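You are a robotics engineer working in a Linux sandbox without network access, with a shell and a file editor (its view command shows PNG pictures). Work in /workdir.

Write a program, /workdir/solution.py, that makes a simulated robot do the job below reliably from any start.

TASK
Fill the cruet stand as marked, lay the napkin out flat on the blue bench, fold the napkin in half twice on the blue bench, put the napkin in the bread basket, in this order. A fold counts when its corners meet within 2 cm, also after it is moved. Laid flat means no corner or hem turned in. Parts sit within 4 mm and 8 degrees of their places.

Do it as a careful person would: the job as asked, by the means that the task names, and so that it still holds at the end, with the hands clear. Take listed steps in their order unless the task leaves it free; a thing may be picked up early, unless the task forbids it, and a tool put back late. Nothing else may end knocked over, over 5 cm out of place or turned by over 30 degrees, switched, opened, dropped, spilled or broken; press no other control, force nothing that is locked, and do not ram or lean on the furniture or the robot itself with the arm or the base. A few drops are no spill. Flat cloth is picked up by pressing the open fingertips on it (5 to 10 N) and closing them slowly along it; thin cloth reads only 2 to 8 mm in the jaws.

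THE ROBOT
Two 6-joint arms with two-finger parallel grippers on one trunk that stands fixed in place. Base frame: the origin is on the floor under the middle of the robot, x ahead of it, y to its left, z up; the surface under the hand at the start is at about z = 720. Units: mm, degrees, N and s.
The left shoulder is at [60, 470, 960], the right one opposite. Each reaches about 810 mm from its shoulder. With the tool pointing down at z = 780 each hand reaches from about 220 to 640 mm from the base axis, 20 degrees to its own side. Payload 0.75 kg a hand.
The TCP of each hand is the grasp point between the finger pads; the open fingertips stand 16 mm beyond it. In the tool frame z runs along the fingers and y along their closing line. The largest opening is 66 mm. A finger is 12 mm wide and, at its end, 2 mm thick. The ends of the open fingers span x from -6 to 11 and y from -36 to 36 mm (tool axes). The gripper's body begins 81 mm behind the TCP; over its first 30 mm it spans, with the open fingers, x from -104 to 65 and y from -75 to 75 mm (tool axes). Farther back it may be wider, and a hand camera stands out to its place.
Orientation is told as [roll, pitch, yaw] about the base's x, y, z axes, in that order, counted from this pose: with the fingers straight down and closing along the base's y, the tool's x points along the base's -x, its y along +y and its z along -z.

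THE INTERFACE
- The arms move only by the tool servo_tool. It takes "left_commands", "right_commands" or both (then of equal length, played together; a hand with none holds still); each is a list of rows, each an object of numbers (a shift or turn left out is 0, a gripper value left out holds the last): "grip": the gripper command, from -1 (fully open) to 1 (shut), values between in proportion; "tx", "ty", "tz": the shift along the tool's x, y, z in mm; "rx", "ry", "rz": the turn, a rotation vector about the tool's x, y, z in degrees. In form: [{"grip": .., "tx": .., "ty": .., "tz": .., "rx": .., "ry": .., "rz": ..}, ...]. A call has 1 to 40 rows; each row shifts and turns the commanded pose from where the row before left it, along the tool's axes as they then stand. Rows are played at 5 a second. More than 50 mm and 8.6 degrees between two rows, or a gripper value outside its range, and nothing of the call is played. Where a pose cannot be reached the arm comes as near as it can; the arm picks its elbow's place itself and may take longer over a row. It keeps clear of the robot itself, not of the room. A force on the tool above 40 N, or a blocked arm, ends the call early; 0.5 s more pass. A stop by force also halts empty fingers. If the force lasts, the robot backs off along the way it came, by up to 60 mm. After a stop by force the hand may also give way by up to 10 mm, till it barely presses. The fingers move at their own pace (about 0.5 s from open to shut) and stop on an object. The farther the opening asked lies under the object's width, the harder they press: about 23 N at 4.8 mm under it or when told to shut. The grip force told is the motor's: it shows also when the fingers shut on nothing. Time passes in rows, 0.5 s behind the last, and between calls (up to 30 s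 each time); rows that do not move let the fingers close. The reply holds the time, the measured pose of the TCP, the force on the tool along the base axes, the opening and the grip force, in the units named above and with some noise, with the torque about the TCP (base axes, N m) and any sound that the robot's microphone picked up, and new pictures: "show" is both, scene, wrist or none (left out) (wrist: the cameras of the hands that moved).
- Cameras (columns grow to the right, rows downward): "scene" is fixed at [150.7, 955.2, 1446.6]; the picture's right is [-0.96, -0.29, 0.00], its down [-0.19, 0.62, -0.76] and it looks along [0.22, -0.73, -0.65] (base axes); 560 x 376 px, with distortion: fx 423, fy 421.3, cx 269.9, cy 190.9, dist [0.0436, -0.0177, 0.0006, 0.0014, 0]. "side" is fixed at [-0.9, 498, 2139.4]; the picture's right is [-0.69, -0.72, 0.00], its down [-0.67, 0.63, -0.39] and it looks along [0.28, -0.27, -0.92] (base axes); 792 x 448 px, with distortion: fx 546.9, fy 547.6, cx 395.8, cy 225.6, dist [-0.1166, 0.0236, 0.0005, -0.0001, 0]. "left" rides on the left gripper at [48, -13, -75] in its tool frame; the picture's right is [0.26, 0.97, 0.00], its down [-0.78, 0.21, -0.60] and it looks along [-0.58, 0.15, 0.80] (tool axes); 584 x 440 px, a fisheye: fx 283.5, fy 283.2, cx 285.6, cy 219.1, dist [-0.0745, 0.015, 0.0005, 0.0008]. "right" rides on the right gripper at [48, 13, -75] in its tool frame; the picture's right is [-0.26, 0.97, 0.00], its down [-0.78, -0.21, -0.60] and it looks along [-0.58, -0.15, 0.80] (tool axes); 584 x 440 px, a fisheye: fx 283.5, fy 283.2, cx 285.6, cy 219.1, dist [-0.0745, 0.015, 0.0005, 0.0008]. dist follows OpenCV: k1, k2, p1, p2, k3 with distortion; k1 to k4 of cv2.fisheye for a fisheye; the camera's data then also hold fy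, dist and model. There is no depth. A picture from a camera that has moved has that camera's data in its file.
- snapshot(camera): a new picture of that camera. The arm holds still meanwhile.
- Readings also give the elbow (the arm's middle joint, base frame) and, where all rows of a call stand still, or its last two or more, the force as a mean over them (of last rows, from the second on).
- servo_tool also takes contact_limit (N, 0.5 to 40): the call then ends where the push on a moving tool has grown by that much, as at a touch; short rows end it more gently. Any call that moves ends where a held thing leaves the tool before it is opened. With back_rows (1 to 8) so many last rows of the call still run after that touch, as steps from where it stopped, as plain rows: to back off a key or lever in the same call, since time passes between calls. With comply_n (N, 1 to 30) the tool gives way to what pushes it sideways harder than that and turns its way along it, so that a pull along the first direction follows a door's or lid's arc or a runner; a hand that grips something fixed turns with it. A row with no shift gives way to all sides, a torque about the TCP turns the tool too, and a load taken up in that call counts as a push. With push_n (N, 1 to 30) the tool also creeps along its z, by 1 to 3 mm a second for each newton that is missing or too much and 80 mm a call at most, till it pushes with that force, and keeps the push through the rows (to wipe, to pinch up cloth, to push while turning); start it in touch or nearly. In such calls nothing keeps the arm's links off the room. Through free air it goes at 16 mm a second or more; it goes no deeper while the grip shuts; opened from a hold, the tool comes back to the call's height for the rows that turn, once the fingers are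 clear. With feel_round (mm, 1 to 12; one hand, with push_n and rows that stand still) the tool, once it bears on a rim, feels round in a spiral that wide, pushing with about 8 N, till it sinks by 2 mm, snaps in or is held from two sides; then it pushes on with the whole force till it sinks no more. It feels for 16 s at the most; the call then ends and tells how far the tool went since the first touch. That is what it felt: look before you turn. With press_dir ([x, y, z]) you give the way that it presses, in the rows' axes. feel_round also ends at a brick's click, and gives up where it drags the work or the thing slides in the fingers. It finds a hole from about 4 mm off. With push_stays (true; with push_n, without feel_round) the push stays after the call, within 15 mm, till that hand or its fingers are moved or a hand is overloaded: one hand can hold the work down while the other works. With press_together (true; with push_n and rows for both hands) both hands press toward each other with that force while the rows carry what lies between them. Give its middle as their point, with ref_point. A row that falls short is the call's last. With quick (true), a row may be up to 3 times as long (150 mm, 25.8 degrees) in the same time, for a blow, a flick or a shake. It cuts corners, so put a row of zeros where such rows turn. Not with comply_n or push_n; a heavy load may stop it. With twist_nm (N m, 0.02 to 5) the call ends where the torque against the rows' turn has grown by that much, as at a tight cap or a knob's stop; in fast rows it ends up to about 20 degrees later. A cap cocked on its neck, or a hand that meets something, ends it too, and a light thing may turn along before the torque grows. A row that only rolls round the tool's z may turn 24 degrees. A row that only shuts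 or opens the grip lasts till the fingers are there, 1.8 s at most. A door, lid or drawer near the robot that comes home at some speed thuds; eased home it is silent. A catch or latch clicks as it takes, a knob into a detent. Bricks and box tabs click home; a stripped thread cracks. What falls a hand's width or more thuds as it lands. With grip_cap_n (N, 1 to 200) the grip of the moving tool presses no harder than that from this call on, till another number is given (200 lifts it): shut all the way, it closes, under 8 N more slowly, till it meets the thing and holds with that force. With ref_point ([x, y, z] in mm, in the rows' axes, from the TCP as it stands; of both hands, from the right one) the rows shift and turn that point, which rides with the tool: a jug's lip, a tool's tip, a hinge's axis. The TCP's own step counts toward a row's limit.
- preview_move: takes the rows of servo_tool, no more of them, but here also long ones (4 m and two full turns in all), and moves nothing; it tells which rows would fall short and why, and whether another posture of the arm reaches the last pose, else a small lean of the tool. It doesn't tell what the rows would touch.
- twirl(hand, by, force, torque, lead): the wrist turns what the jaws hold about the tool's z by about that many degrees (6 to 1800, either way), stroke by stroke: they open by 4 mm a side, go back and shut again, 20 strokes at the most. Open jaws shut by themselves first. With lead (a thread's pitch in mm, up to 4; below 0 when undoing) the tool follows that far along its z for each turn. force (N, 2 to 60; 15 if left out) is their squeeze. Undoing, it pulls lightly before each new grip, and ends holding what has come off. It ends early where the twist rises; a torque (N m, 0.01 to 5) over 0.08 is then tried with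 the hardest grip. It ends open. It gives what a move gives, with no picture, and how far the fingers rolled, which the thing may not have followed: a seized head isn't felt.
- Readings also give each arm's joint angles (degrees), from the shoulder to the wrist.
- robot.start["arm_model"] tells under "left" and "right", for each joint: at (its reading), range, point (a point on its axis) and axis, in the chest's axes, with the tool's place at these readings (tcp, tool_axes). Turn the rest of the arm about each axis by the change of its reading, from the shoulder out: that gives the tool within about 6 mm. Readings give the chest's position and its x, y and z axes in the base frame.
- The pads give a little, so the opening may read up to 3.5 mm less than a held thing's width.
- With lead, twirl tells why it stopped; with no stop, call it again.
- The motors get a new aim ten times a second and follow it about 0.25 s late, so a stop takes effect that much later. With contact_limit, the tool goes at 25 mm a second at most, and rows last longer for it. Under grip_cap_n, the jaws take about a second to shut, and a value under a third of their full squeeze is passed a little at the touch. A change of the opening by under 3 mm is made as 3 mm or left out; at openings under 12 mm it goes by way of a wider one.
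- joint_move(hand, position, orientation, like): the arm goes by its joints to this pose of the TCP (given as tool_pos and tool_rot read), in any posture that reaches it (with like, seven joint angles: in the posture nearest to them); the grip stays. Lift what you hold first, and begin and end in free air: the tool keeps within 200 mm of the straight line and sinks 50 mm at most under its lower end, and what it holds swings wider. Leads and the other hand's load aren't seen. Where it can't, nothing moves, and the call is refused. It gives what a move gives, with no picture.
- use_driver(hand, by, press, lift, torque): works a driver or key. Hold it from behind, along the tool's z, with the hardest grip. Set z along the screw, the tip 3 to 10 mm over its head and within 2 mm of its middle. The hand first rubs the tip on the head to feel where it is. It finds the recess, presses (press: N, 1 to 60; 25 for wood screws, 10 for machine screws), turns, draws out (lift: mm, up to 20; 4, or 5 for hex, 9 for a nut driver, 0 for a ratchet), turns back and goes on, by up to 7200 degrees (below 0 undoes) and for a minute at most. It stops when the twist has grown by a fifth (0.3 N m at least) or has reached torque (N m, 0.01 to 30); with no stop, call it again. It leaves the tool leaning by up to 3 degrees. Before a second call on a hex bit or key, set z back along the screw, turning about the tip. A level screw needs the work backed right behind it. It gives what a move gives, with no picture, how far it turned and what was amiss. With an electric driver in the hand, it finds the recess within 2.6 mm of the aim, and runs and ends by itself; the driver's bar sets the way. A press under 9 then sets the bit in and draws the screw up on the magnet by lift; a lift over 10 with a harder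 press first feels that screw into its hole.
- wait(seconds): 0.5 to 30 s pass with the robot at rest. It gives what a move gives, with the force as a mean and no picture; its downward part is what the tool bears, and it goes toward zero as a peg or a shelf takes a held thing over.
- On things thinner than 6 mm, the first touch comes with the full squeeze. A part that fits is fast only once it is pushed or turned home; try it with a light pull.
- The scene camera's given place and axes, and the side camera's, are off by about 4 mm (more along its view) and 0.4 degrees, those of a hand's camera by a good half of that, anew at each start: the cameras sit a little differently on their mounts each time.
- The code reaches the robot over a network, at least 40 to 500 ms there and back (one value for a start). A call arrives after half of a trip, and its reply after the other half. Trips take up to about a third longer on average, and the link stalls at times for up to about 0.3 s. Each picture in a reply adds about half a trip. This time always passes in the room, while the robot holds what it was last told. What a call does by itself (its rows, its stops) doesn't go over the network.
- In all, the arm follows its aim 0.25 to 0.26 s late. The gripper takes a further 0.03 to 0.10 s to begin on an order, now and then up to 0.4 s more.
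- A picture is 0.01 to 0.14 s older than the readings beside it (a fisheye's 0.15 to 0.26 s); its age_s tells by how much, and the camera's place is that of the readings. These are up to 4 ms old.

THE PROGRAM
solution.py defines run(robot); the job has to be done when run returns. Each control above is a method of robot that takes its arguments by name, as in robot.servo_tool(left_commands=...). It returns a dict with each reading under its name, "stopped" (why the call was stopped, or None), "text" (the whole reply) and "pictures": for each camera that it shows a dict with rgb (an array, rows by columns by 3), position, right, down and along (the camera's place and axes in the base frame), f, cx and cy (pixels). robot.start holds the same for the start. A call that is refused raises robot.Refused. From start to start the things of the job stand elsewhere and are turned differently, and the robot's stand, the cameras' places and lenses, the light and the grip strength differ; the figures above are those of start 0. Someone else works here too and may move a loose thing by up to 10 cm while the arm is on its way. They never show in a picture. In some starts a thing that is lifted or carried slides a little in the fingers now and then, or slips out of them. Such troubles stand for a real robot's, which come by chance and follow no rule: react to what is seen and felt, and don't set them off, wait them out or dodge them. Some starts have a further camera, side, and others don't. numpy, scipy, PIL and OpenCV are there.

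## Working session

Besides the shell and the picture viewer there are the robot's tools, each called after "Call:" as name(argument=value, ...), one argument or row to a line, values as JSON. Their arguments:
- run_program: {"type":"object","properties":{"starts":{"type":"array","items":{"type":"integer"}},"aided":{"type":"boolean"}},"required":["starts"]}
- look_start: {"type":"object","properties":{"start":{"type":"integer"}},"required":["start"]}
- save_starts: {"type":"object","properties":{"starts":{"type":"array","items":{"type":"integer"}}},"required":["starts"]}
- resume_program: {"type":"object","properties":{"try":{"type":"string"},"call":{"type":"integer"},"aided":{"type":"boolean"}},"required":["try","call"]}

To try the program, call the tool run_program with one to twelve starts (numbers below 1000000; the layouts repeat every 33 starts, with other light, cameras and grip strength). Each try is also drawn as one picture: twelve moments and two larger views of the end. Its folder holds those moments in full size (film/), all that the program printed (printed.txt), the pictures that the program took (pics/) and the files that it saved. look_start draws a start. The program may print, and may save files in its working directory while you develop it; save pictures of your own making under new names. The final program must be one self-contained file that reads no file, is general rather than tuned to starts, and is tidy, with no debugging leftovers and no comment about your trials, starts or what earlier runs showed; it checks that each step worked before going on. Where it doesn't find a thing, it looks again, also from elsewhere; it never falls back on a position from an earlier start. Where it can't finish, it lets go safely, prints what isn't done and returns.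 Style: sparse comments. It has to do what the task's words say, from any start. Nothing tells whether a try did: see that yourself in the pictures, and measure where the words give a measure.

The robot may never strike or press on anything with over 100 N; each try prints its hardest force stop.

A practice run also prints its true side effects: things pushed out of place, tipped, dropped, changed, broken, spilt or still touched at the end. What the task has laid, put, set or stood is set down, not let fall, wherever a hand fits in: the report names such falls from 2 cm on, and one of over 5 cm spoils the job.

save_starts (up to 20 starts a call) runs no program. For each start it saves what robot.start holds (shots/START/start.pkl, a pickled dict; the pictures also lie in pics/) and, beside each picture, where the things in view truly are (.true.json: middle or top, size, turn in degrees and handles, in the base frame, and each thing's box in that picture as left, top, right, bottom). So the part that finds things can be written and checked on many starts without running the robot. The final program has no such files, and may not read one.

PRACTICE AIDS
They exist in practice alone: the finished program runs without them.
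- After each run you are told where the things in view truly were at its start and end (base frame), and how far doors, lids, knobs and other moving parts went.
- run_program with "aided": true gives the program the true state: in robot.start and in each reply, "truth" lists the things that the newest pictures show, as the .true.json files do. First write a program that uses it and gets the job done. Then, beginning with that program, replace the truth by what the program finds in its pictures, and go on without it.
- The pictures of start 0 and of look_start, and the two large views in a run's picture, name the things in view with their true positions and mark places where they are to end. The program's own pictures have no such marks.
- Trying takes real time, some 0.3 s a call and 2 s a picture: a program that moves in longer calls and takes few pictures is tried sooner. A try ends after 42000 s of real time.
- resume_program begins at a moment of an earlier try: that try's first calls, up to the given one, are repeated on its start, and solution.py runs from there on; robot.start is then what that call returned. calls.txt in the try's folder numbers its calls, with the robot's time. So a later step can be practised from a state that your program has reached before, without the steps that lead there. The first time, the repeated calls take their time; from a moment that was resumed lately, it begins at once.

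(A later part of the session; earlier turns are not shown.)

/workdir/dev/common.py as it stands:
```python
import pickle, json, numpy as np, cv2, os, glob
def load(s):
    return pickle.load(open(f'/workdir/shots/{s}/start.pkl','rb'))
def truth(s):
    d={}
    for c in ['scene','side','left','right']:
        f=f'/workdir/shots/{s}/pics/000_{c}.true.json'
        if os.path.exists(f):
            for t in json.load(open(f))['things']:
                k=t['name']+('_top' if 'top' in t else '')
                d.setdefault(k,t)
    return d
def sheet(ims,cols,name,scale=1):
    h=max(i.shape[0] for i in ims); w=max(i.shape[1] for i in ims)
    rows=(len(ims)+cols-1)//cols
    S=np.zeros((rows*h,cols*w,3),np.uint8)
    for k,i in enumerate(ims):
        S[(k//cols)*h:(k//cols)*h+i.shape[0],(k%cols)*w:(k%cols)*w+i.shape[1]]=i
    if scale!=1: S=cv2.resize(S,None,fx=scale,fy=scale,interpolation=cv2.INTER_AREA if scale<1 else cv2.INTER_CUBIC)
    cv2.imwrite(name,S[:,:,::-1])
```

View /workdir/dev/s_scene.png

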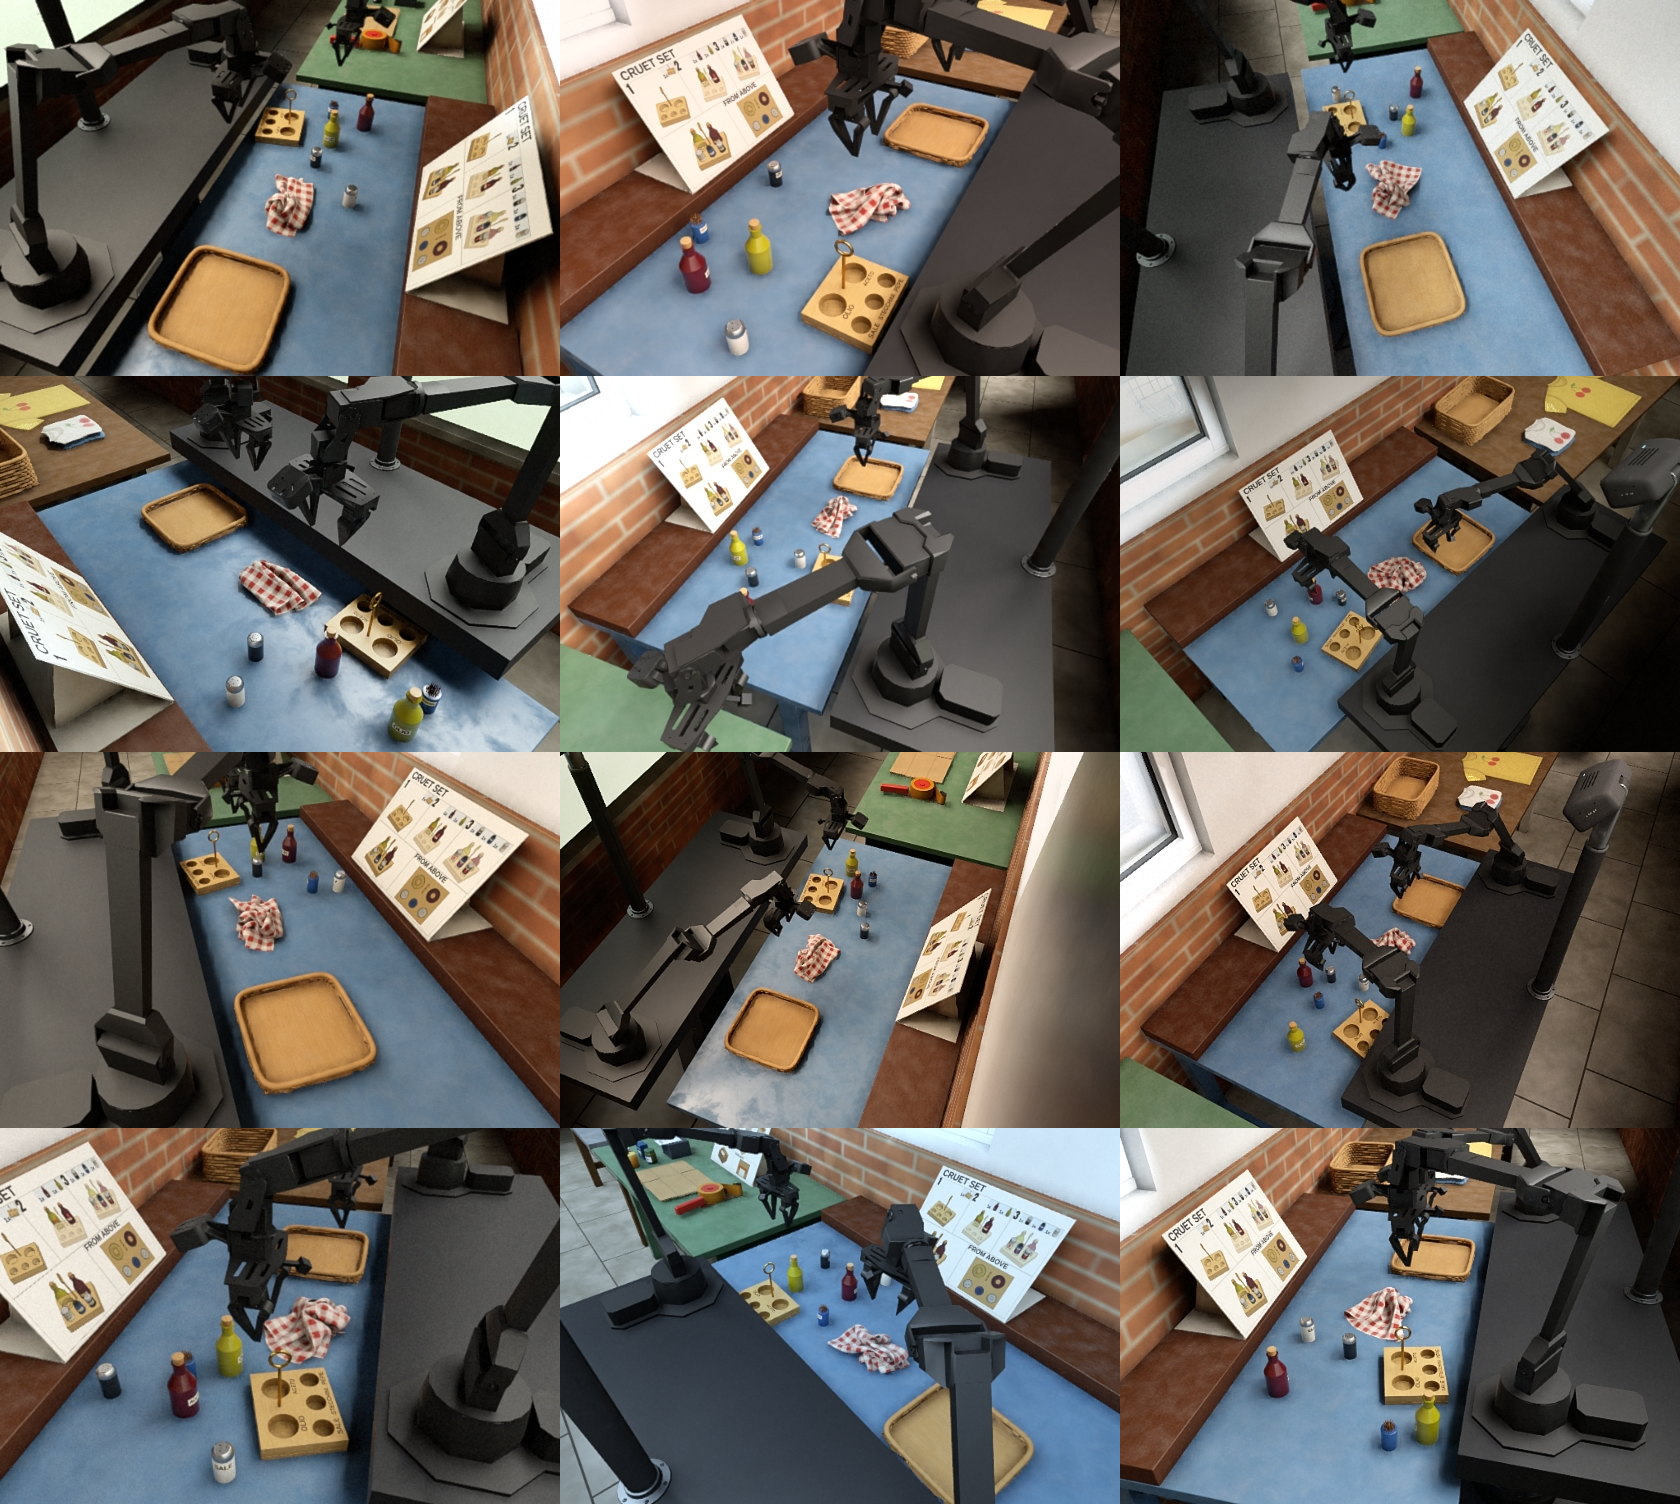

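View /workdir/dev/s_left.png

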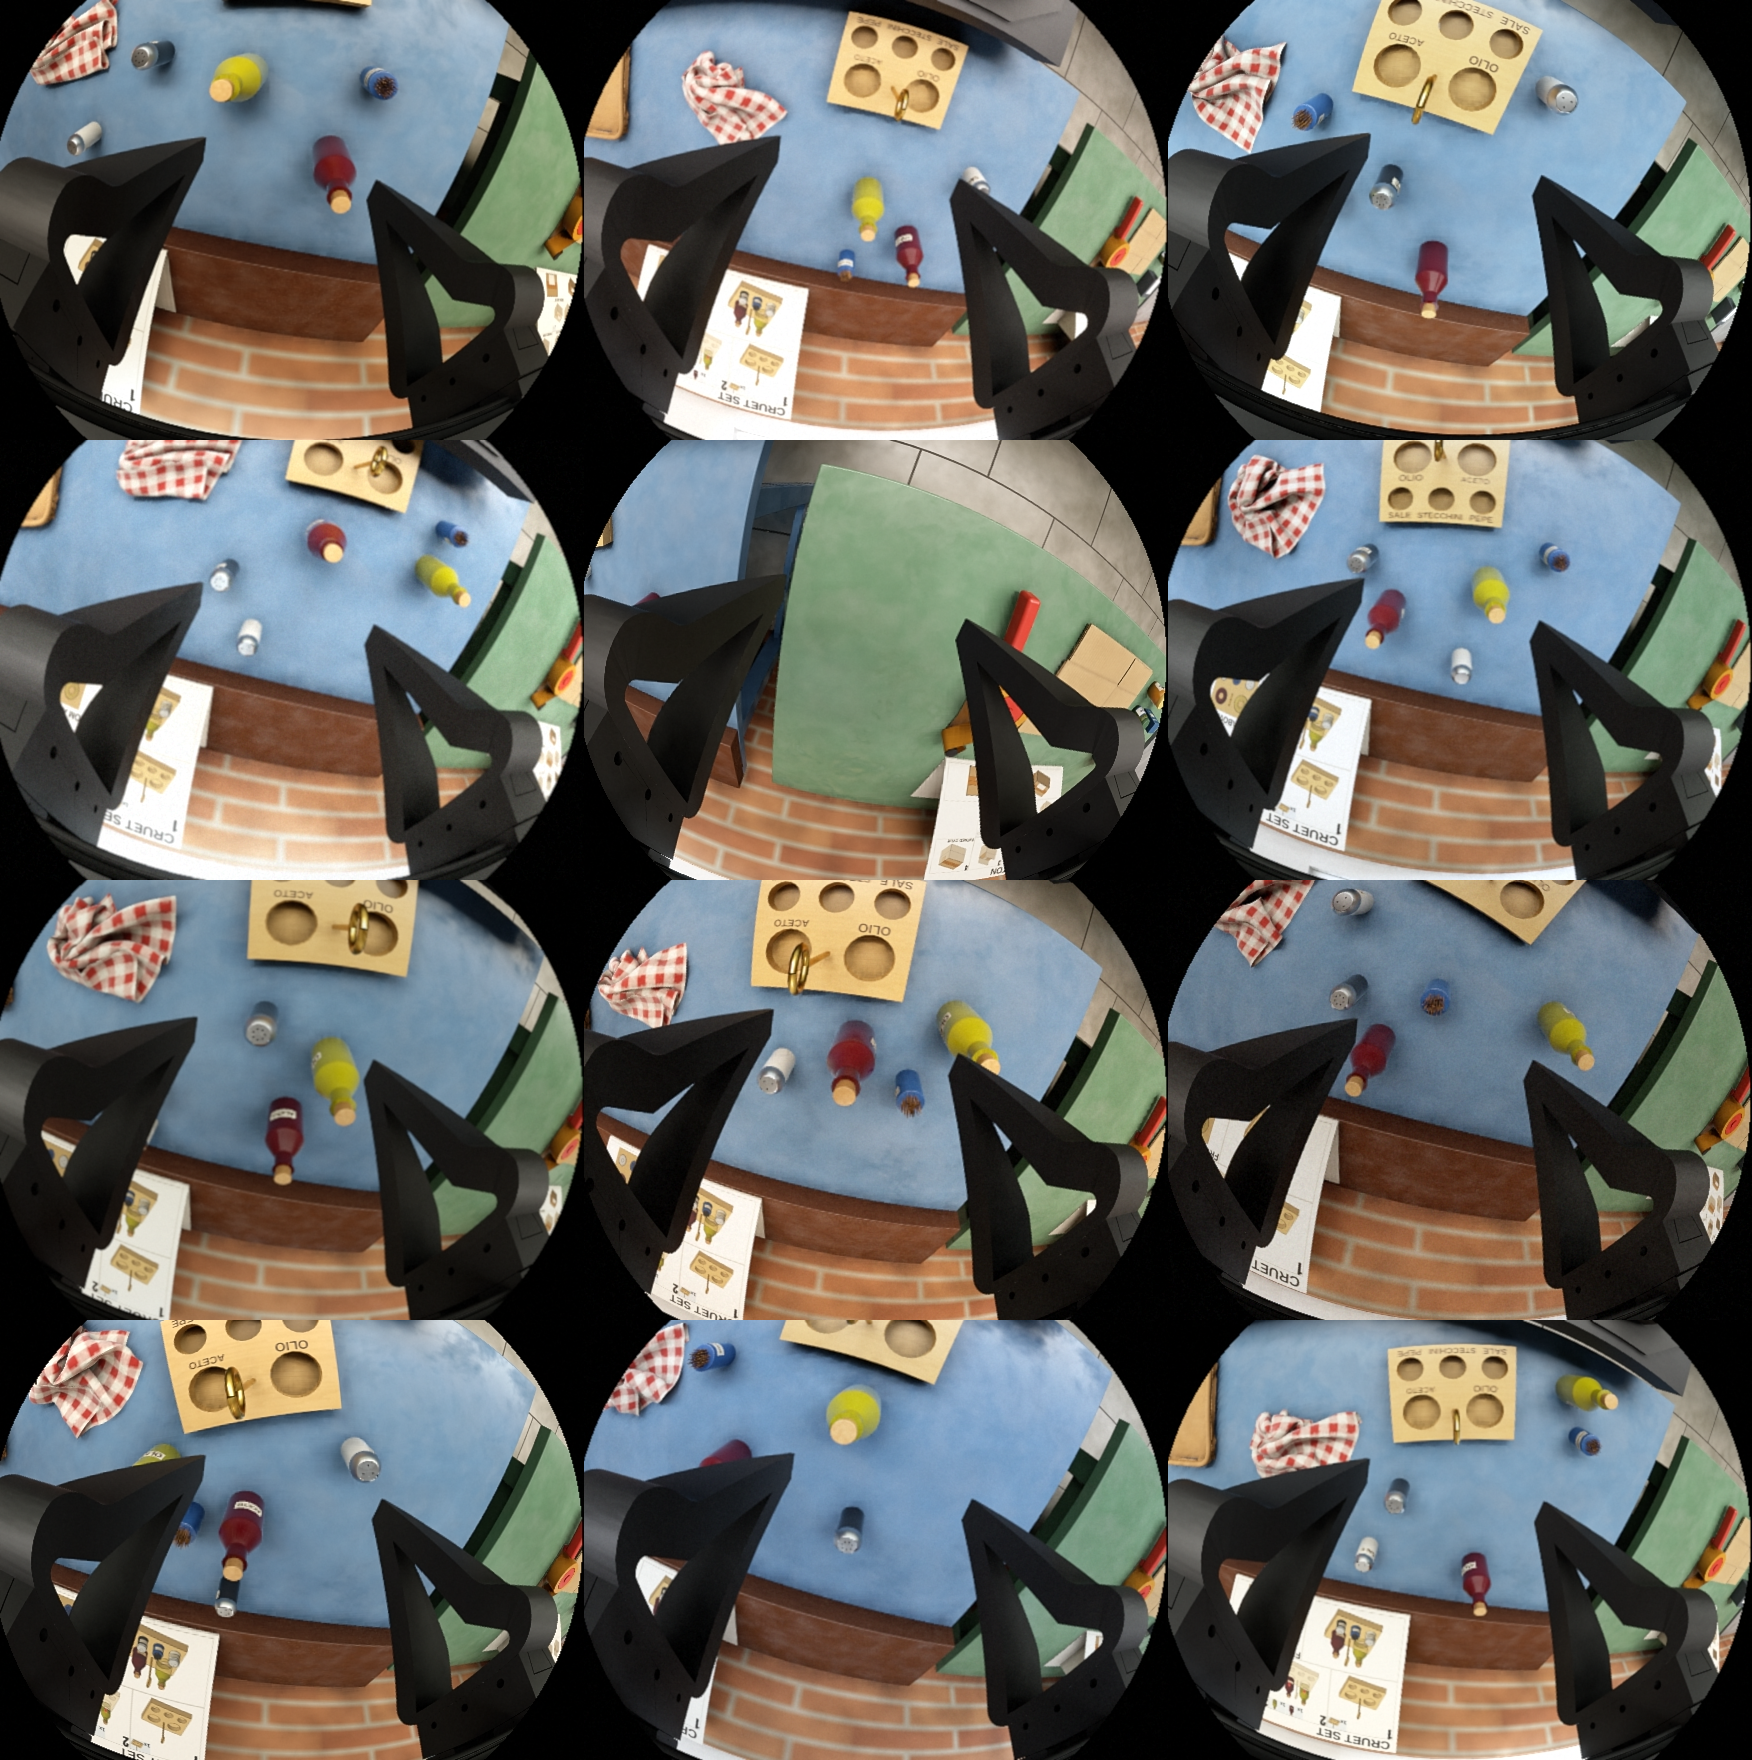

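```bash
cd /workdir/dev; cat >> common.py <<'E'
def project(p,P):
    P=np.asarray(P,float)
    R=np.array([p['right'],p['down'],p['along']])
    Q=(P-p['position'])@R.T
    x,y,z=Q[...,0],Q[...,1],Q[...,2]
    k=p['dist']
    if p['model']=='fisheye':
        r=np.hypot(x,y)+1e-9; th=np.arctan2(r,z); t2=th*th
        d=th*(1+t2*(k[0]+t2*(k[1]+t2*(k[2]+t2*k[3]))))
        u,v=x/r*d,y/r*d
    else:
        a,b=x/z,y/z; r2=a*a+b*b
        s=1+r2*(k[0]+r2*(k[1]+r2*k[4]))
        u=a*s+2*k[2]*a*b+k[3]*(r2+2*a*a); v=b*s+k[2]*(r2+2*b*b)+2*k[3]*a*b
    return np.stack([p['f']*u+p['cx'],p['fy']*v+p['cy']],-1)
def ortho(p,c,yaw,half,z,res):
    n=int(2*half/res)
    g=(np.arange(n)-n/2+.5)*res
    U,V=np.meshgrid(g,-g)
    cy,sy=np.cos(np.radians(yaw)),np.sin(np.radians(yaw))
    P=np.stack([c[0]+cy*U-sy*V,c[1]+sy*U+cy*V,np.full_like(U,z)],-1)
    uv=project(p,P).astype(np.float32)
    return cv2.remap(p['rgb'],uv[...,0],uv[...,1],cv2.INTER_CUBIC)
E
cat > a3.py <<'E'
from common import *
ims=[]
for s in range(35):
    st=load(s); t=truth(s)['cruet stand']
    ims.append(ortho(st['pictures']['left'],t['centre'],t['yaw'],125,755,1))
sheet(ims,7,'/workdir/dev/o.png')
E
python3 a3.py
```

```text
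(no output)
```

View /workdir/dev/o.png

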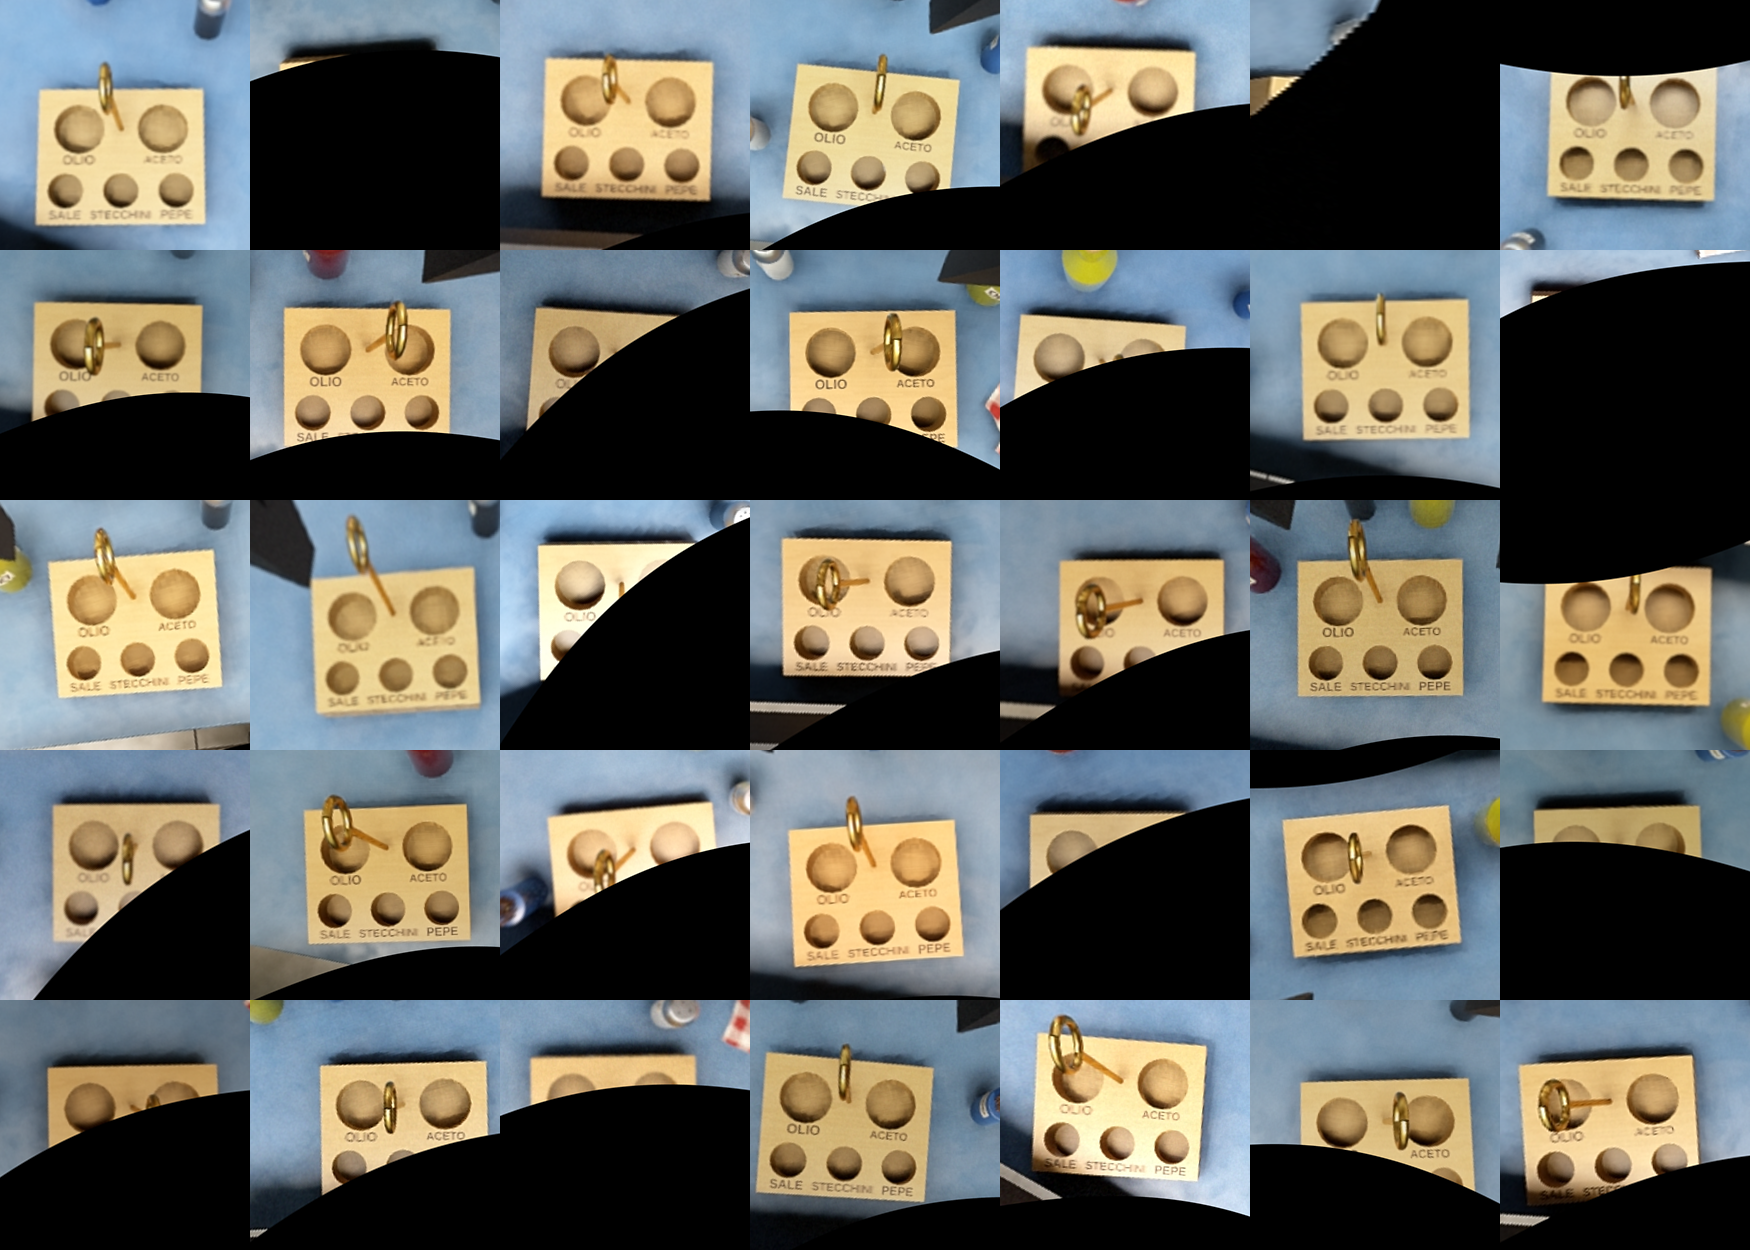

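View /workdir/dev/s_side.png

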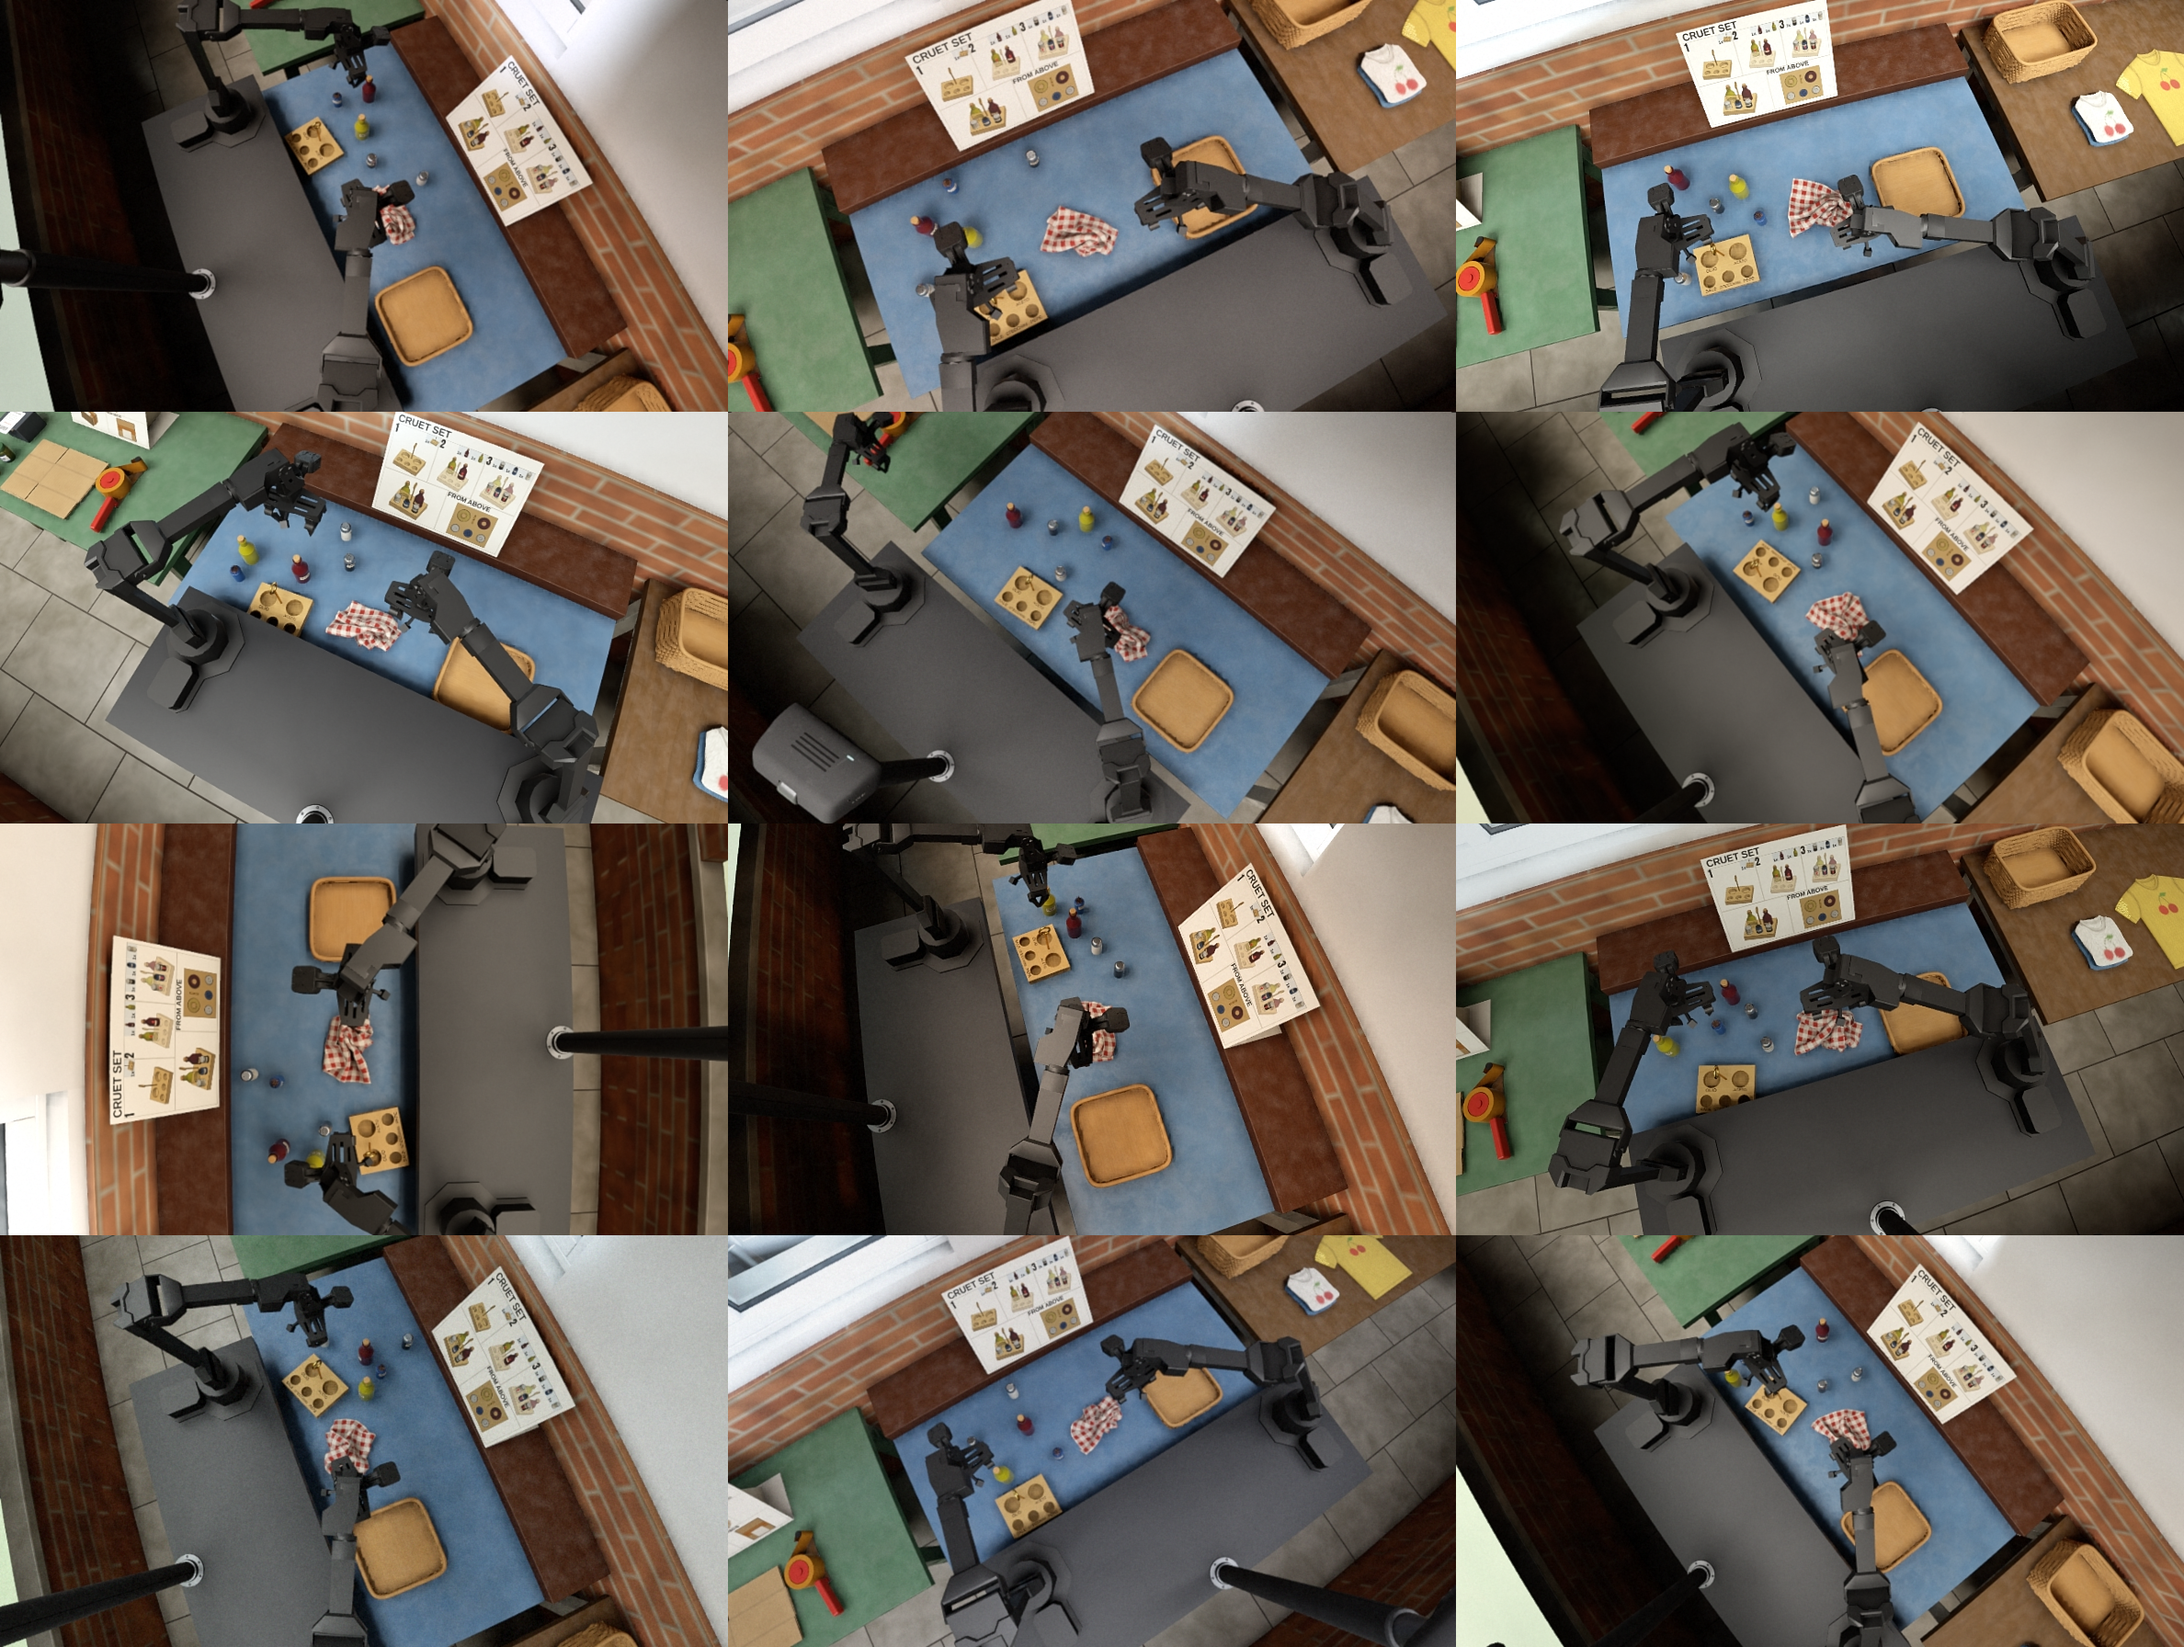

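```bash
cd /workdir
cat > solution.py <<'E'
import numpy as np, pickle, os, sys, time
from scipy.spatial.transform import Rotation as Rot
R0=np.diag([-1.,1,-1])
def rot(rpy): return Rot.from_euler('xyz',rpy,degrees=True).as_matrix()@R0
def run(robot):
    print(os.getcwd(), os.listdir('.'), os.path.exists('/workdir/dev'), sys.version, os.cpu_count())
    print([m for m in dir(robot) if not m.startswith('_')])
    def show(r,tag):
        print(tag, r['time_s'], r['left_tool_pos'], r['left_tool_rot'], r['left_force'], r['left_grip_width'], r['stopped'], 'wall',round(time.time()-t0,1))
    t0=time.time()
    show(robot.start,'start')
    for i in range(4):
        r=robot.servo_tool(left_commands=[{}]); show(r,'zero')
    print(r['text'])
    for i in range(4):
        r=robot.servo_tool(left_commands=[{'tx':-20}]*2); show(r,'fw')
    for i in range(4):
        r=robot.servo_tool(left_commands=[{'tx':20}]*2); show(r,'back')
    r=robot.wait(seconds=1); show(r,'wait')
    for i in range(6):
        r=robot.servo_tool(left_commands=[{'ty':2}]); show(r,'y2')
    for i in range(6):
        r=robot.servo_tool(left_commands=[{'tz':2}]); show(r,'z2')
    for i in range(6):
        r=robot.servo_tool(left_commands=[{'tz':-2}]); show(r,'z-2')
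    r=robot.preview_move(left_commands=[{'tx':-500}]); print(r)
    r=robot.snapshot(camera='left'); print(r.keys(), r['text'], r.get('truth'))
    print('wall',time.time()-t0)
    r=robot.snapshot(camera='scene'); print('wall',time.time()-t0)
    r=robot.joint_move(hand='left',position=[330,200,900],orientation=[0,0,0]); show(r,'jm'); print(r['text'])
    r=robot.servo_tool(left_commands=[{}]); show(r,'zero')
    r=robot.joint_move(hand='right',position=[330,-80,950],orientation=[90,0,0]); print(r['text'])
    r=robot.snapshot(camera='right')
    r=robot.snapshot(camera='scene')
    r=robot.snapshot(camera='side')
    pickle.dump(r,open('a.pkl','wb'))
E
```

```text
(no output)
```

Call:
run_program(
  starts=[0],
  aided=true,
)

```text
start 0: the program ran to its end; ended at 32 s after 40 calls; force stops 0; side effects: none; picture: runs/003_start0/film.png
truly, at the start (base frame, mm): cruet stand middle [320.0, 361.0, 798.0], turned -67.0 degrees; oil flask middle [430.0, 620.0, 783.0], turned -153.0 degrees; vinegar flask middle [584.0, 507.0, 783.0], turned 114.0 degrees; salt shaker middle [603.0, 321.0, 752.0], turned -137.0 degrees; pepper shaker middle [499.0, 333.0, 752.0], turned 139.0 degrees; toothpick pot middle [489.0, 464.0, 753.0], turned 77.0 degrees; napkin middle [479.0, 103.0, 743.0], its own corners [[418.0, 142.0, 724.0], [473.0, 30.0, 730.0], [584.0, 75.0, 725.0], [467.0, 248.0, 722.0]], 25% lying open; blue bench top [440.0, 110.0, 720.0], turned -90.0 degrees; bread basket top [355.0, -210.0, 726.0], turned -90.0 degrees; bread basket middle [355.0, -210.0, 735.0], turned -90.0 degrees
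truly, at the end (base frame, mm): cruet stand middle [320.0, 361.0, 798.0], turned -67.0 degrees; oil flask middle [430.0, 620.0, 783.0], turned -153.0 degrees; vinegar flask middle [584.0, 507.0, 783.0], turned 114.0 degrees; salt shaker middle [603.0, 321.0, 752.0], turned -137.0 degrees; pepper shaker middle [499.0, 333.0, 752.0], turned 139.0 degrees; toothpick pot middle [489.0, 464.0, 753.0], turned 77.0 degrees; napkin middle [479.0, 103.0, 743.0], its own corners [[418.0, 142.0, 724.0], [473.0, 30.0, 730.0], [584.0, 75.0, 725.0], [467.0, 248.0, 722.0]], 25% lying open; blue bench top [440.0, 110.0, 720.0], turned -90.0 degrees; bread basket top [355.0, -210.0, 726.0], turned -90.0 degrees; bread basket middle [355.0, -210.0, 735.0], turned -90.0 degrees
[720.0, 784.0]}, {'name': 'pepper shaker', 'centre': [499.0, 333.0, 752.0], 'size': [34.0, 34.0, 64.0], 'yaw': 139.0, 'tilt': 0, 'foot_top_z': [720.0, 784.0]}, {'name': 'toothpick pot', 'centre': [489.0, 464.0, 753.0], 'size': [34.0, 34.0, 67.0], 'yaw': 77.0, 'tilt': 0, 'foot_top_z': [720.0, 787.0]}, {'name': 'napkin', 'centre': [479.0, 103.0, 743.0], 'corners': [[580.0, 41.0, 724.0], [587.0, 137.0, 721.0], [467.0, 248.0, 722.0], [402.0, 60.0, 725.0]], 'top_z': 789.0, 'own_corners': [[418.0, 142.0, 724.0], [473.0, 30.0, 730.0], [584.0, 75.0, 725.0], [467.0, 248.0, 722.0]], 'lies_open': 0.25}, {'name': 'blue bench', 'top': [440.0, 110.0, 720.0], 'size': [1280.0, 530.0], 'yaw': -90.0}, {'name': 'bread basket', 'top': [355.0, -210.0, 726.0], 'size': [224.0, 224.0], 'yaw': -90.0}, {'name': 'bread basket', 'centre': [355.0, -210.0, 735.0], 'size': [250.0, 250.0, 30.0], 'yaw': -90.0, 'tilt': 0, 'foot_top_z': [720.0, 750.0]}]
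wall 17.088399410247803
wall 17.750513553619385
jm 27.4 [330.2, 201.8, 900.9] [0.2, 0.0, -0.1] [1.1, -1.3, 2.7] 65.9 None wall 18.5
time_s: 27.4
left_tool_pos: [330.2, 201.8, 900.9]
left_tool_rot: [0.2, 0.0, -0.1]
left_force: [1.1, -1.3, 2.7]
left_wrist_torque: [0.15, 0.08, 0.01]
left_grip_width: 65.9
left_grasp_force: 0.1
left_joint angles: [44.8, 11.2, 0.0, 107.0, -0.1, 61.9, 44.8]
left_elbow: [142.9, 388.0, 1243.0]
right_tool_pos: [287.9, 29.7, 967.8]
right_tool_rot: [-0.9, 0.3, 0.1]
right_force: [0.1, 0.2, 0.5]
right_wrist_torque: [-0.07, 0.03, 0.01]
right_grip_width: 65.9
right_grasp_force: 0.1
right_joint angles: [65.5, 45.3, 0.0, 37.2, -0.1, 98.5, 65.3]
right_elbow: [166.0, -237.8, 1127.9]
chest position: [0.0, -0.0, 960.1]
chest axes: [[1.0, 0.0, 0.0], [0.0, 1.0, 0.0], [0.0, 0.0, 1.0]]
zero 28.1 [330.0, 201.3, 899.4] [0.2, 0.0, -0.1] [1.0, 0.0, 2.2] 65.9 None wall 19.0
time_s: 31.3
left_tool_pos: [329.3, 201.4, 898.6]
left_tool_rot: [0.3, 0.1, -0.1]
left_force: [0.3, 0.2, 1.9]
left_wrist_torque: [0.07, 0.06, -0.01]
left_grip_width: 65.9
left_grasp_force: 0.1
left_joint angles: [45.0, 11.5, 0.0, 107.1, -0.1, 61.7, 44.9]
left_elbow: [143.9, 385.9, 1242.2]
right_tool_pos: [328.1, -78.8, 933.6]
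right_tool_rot: [88.5, 1.8, 0.6]
right_force: [4.4, 3.0, -4.4]
right_wrist_torque: [0.11, 0.03, 0.08]
right_grip_width: 65.9
right_grasp_force: 0.0
right_joint angles: [35.3, 26.5, 0.0, 124.8, 120.6, 72.8, -63.9]
right_elbow: [213.2, -362.0, 1202.0]
chest position: [0.0, -0.0, 960.1]
chest axes: [[1.0, 0.0, 0.0], [0.0, 1.0, 0.0], [0.0, 0.0, 1.0]]
```

```bash
cd /workdir; ls runs/003_start0 runs/003_start0/*/; cut -c1-420 runs/003_start0/printed.txt | grep -v -E '^(left_|right_|chest|time_s)' | head -60; head -8 runs/003_start0/calls.txt
```

```text
runs/003_start0:
a.pkl
calls.txt
film
film.png
pics
printed.txt
solution.py

runs/003_start0/film/:
00_0s.png
01_6s.png
02_6s.png
03_12s.png
04_18s.png
05_23s.png
06_23s.png
07_26s.png
08_31s.png
09_31s.png
10_31s.png
11_32s.png

runs/003_start0/pics/:
000_left.json
000_left.png
000_right.json
000_right.png
000_scene.json
000_scene.png
000_side.json
000_side.png
037_left.json
037_left.png
038_scene.json
038_scene.png
043_right.json
043_right.png
044_scene.json
044_scene.png
045_side.json
045_side.png
/workdir/runs/003_start0 ['.link', 'solution.py', 'printed.txt', 'pics'] True 3.13.15 (main, Aug  5 2026, 12:25:43) [GCC 15.3.0] 2
['Refused', 'start']
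start 0.0 [318.2, 315.4, 1047.1] [0.3, 0.4, -0.1] [-0.8, -0.1, 0.3] 65.9 None wall 0.0
zero 0.8 [318.2, 315.4, 1047.1] [0.3, 0.4, -0.1] [-1.2, 0.1, 0.0] 65.9 None wall 0.5
zero 1.5 [318.2, 315.4, 1047.1] [0.3, 0.4, -0.1] [-0.8, -0.2, -1.1] 65.9 None wall 1.0
zero 2.3 [318.2, 315.4, 1047.1] [0.3, 0.4, -0.1] [-0.6, 0.6, 0.1] 65.9 None wall 1.4
zero 3.0 [318.3, 315.4, 1047.1] [0.3, 0.4, 0.0] [-1.0, 0.3, -0.3] 65.9 None wall 1.8
left joints allow a turn about the tool's z of: [200.0, -140.0]
fw 4.0 [354.8, 315.8, 1046.7] [0.2, 0.4, -0.1] [-4.8, 2.1, -2.6] 65.9 None wall 2.4
fw 5.0 [394.7, 314.3, 1046.7] [0.2, 0.5, 0.0] [-5.6, 2.6, -3.8] 65.9 None wall 3.0
fw 5.9 [434.6, 314.8, 1045.7] [0.1, 0.6, -0.1] [-6.1, 1.6, -2.8] 65.9 None wall 3.6
fw 6.9 [475.4, 315.1, 1045.7] [0.1, 0.6, -0.1] [-8.0, 2.6, -4.0] 65.9 None wall 4.3
back 7.9 [441.7, 314.3, 1036.6] [0.7, 2.0, -0.1] [8.2, -2.9, 0.9] 65.9 None wall 5.0
back 8.9 [401.1, 316.0, 1039.2] [0.8, 1.8, -0.1] [6.3, -2.4, 2.7] 65.9 None wall 5.5
back 9.8 [362.4, 314.7, 1042.0] [0.8, 1.6, -0.1] [5.0, -2.8, 1.8] 65.9 None wall 6.1
back 10.8 [321.7, 315.3, 1043.5] [0.8, 1.3, 0.0] [4.2, -2.4, 3.3] 65.9 None wall 6.6
wait 12.3 [320.7, 315.4, 1043.1] [0.9, 1.4, -0.1] [4.7, -2.6, 2.9] 65.9 None wall 7.4
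y2 13.1 [320.5, 315.4, 1043.5] [0.8, 1.3, -0.1] [4.5, -2.7, 2.7] 65.9 None wall 8.0
y2 13.8 [320.1, 317.5, 1044.1] [0.8, 1.2, -0.1] [4.9, -2.8, 2.1] 65.9 None wall 8.5
y2 14.6 [320.6, 318.7, 1044.1] [0.8, 1.2, 0.0] [5.1, -3.3, 1.9] 65.9 None wall 9.0
y2 15.4 [320.6, 320.7, 1043.9] [0.7, 1.2, 0.0] [4.0, -2.6, 3.1] 65.9 None wall 9.4
y2 16.1 [320.2, 323.1, 1043.3] [0.8, 1.4, -0.1] [4.3, -2.3, 1.8] 65.9 None wall 9.8
y2 16.9 [320.2, 324.8, 1043.7] [0.7, 1.3, -0.1] [4.0, -2.9, 3.1] 65.9 None wall 10.3
z2 17.6 [319.7, 325.5, 1042.1] [0.8, 1.4, -0.1] [5.4, -2.6, 1.9] 65.9 None wall 10.7
z2 18.4 [320.3, 325.1, 1040.7] [0.7, 1.2, -0.1] [4.7, -2.6, 2.0] 65.9 None wall 11.4
z2 19.1 [320.5, 325.0, 1038.9] [0.6, 1.1, -0.1] [4.6, -2.7, 3.3] 65.9 None wall 11.8
z2 19.9 [319.8, 325.6, 1036.1] [0.7, 1.2, -0.1] [4.2, -2.9, 1.6] 65.9 None wall 12.2
z2 20.6 [320.1, 325.5, 1034.8] [0.6, 1.1, -0.1] [3.9, -2.4, 2.1] 65.9 None wall 12.7
z2 21.4 [319.8, 325.3, 1033.0] [0.6, 1.0, -0.1] [2.7, -1.6, 2.4] 65.9 None wall 13.1
z-2 22.2 [319.7, 325.3, 1032.9] [0.6, 1.1, -0.1] [2.5, -0.7, 1.1] 65.9 None wall 13.6
z-2 22.9 [319.1, 326.2, 1033.1] [0.7, 1.2, -0.1] [-1.2, 0.2, -2.7] 65.9 None wall 14.0
z-2 23.7 [318.5, 326.9, 1034.3] [0.8, 1.5, -0.1] [-0.9, 0.6, -3.5] 65.9 None wall 14.7
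z-2 24.4 [318.2, 327.1, 1035.5] [0.9, 1.6, -0.1] [-1.2, 0.2, -3.9] 65.9 None wall 15.1
z-2 25.2 [318.2, 327.1, 1037.0] [0.9, 1.6, -0.1] [-0.5, 0.1, -3.3] 65.9 None wall 15.6
z-2 25.9 [318.5, 327.1, 1038.6] [0.9, 1.6, -0.1] [-0.3, 0.4, -2.6] 65.9 None wall 16.0
{'stopped': None, 'text': 'left hand would fall short: row 1 (row 1: the arm is stretched; short by 248.0 mm and 0.0 degrees; no clear posture reaches the last pose from here)', 'left hand would fall short': 'row 1 (row 1: the arm is stretched; short by 248.0 mm and 0.0 degrees; no clear posture reaches the last pose from here)', 'truth': [{'name': 'cruet stand', 'centre': [320.0, 361.0, 798.0], 'size': [170.0, 140.0
dict_keys(['stopped', 'text', 'taken', 'truth', 'pictures']) taken [{'name': 'cruet stand', 'centre': [320.0, 361.0, 798.0], 'size': [170.0, 140.0, 156.0], 'yaw': -67.0, 'tilt': 0, 'foot_top_z': [720.0, 876.0]}, {'name': 'oil flask', 'centre': [430.0, 620.0, 783.0], 'size': [50.0, 50.0, 126.0], 'yaw': -153.0, 'tilt': 0, 'foot_top_z': [720.0, 846.0]}, {'name': 'vinegar flask', 'centre': [584.0, 507.0, 783.0], 'size': 
wall 17.088399410247803
wall 17.750513553619385
jm 27.4 [330.2, 201.8, 900.9] [0.2, 0.0, -0.1] [1.1, -1.3, 2.7] 65.9 None wall 18.5
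zero 28.1 [330.0, 201.3, 899.4] [0.2, 0.0, -0.1] [1.0, 0.0, 2.2] 65.9 None wall 19.0
1 0.8 s servo_tool
2 1.5 s servo_tool
3 2.3 s servo_tool
4 3.0 s servo_tool
5 4.0 s servo_tool
6 5.0 s servo_tool
7 5.9 s servo_tool
8 6.9 s servo_tool
```

```bash
cd /workdir; python3 -c "
import cv2,numpy as np
d='runs/003_start0/pics/'
a=cv2.imread(d+'043_right.png'); b=cv2.imread(d+'044_scene.png'); c=cv2.imread(d+'037_left.png'); e=cv2.imread(d+'045_side.png')
b=cv2.resize(b[0:220,150:442],(584,440),interpolation=cv2.INTER_CUBIC)
e=cv2.resize(e[130:350,270:562],(584,440),interpolation=cv2.INTER_CUBIC)
S=np.vstack([np.hstack([a,b]),np.hstack([c,e])])
S=(255*(S/255.)**0.6).astype(np.uint8)
cv2.imwrite('dev/o.png',S)"; sed -n 34,50p runs/003_start0/calls.txt
```

```text
34 26.1 s snapshot
35 27.4 s joint_move
36 28.1 s servo_tool
37 31.3 s joint_move
38 31.3 s snapshot
39 31.4 s snapshot
40 31.4 s snapshot
```

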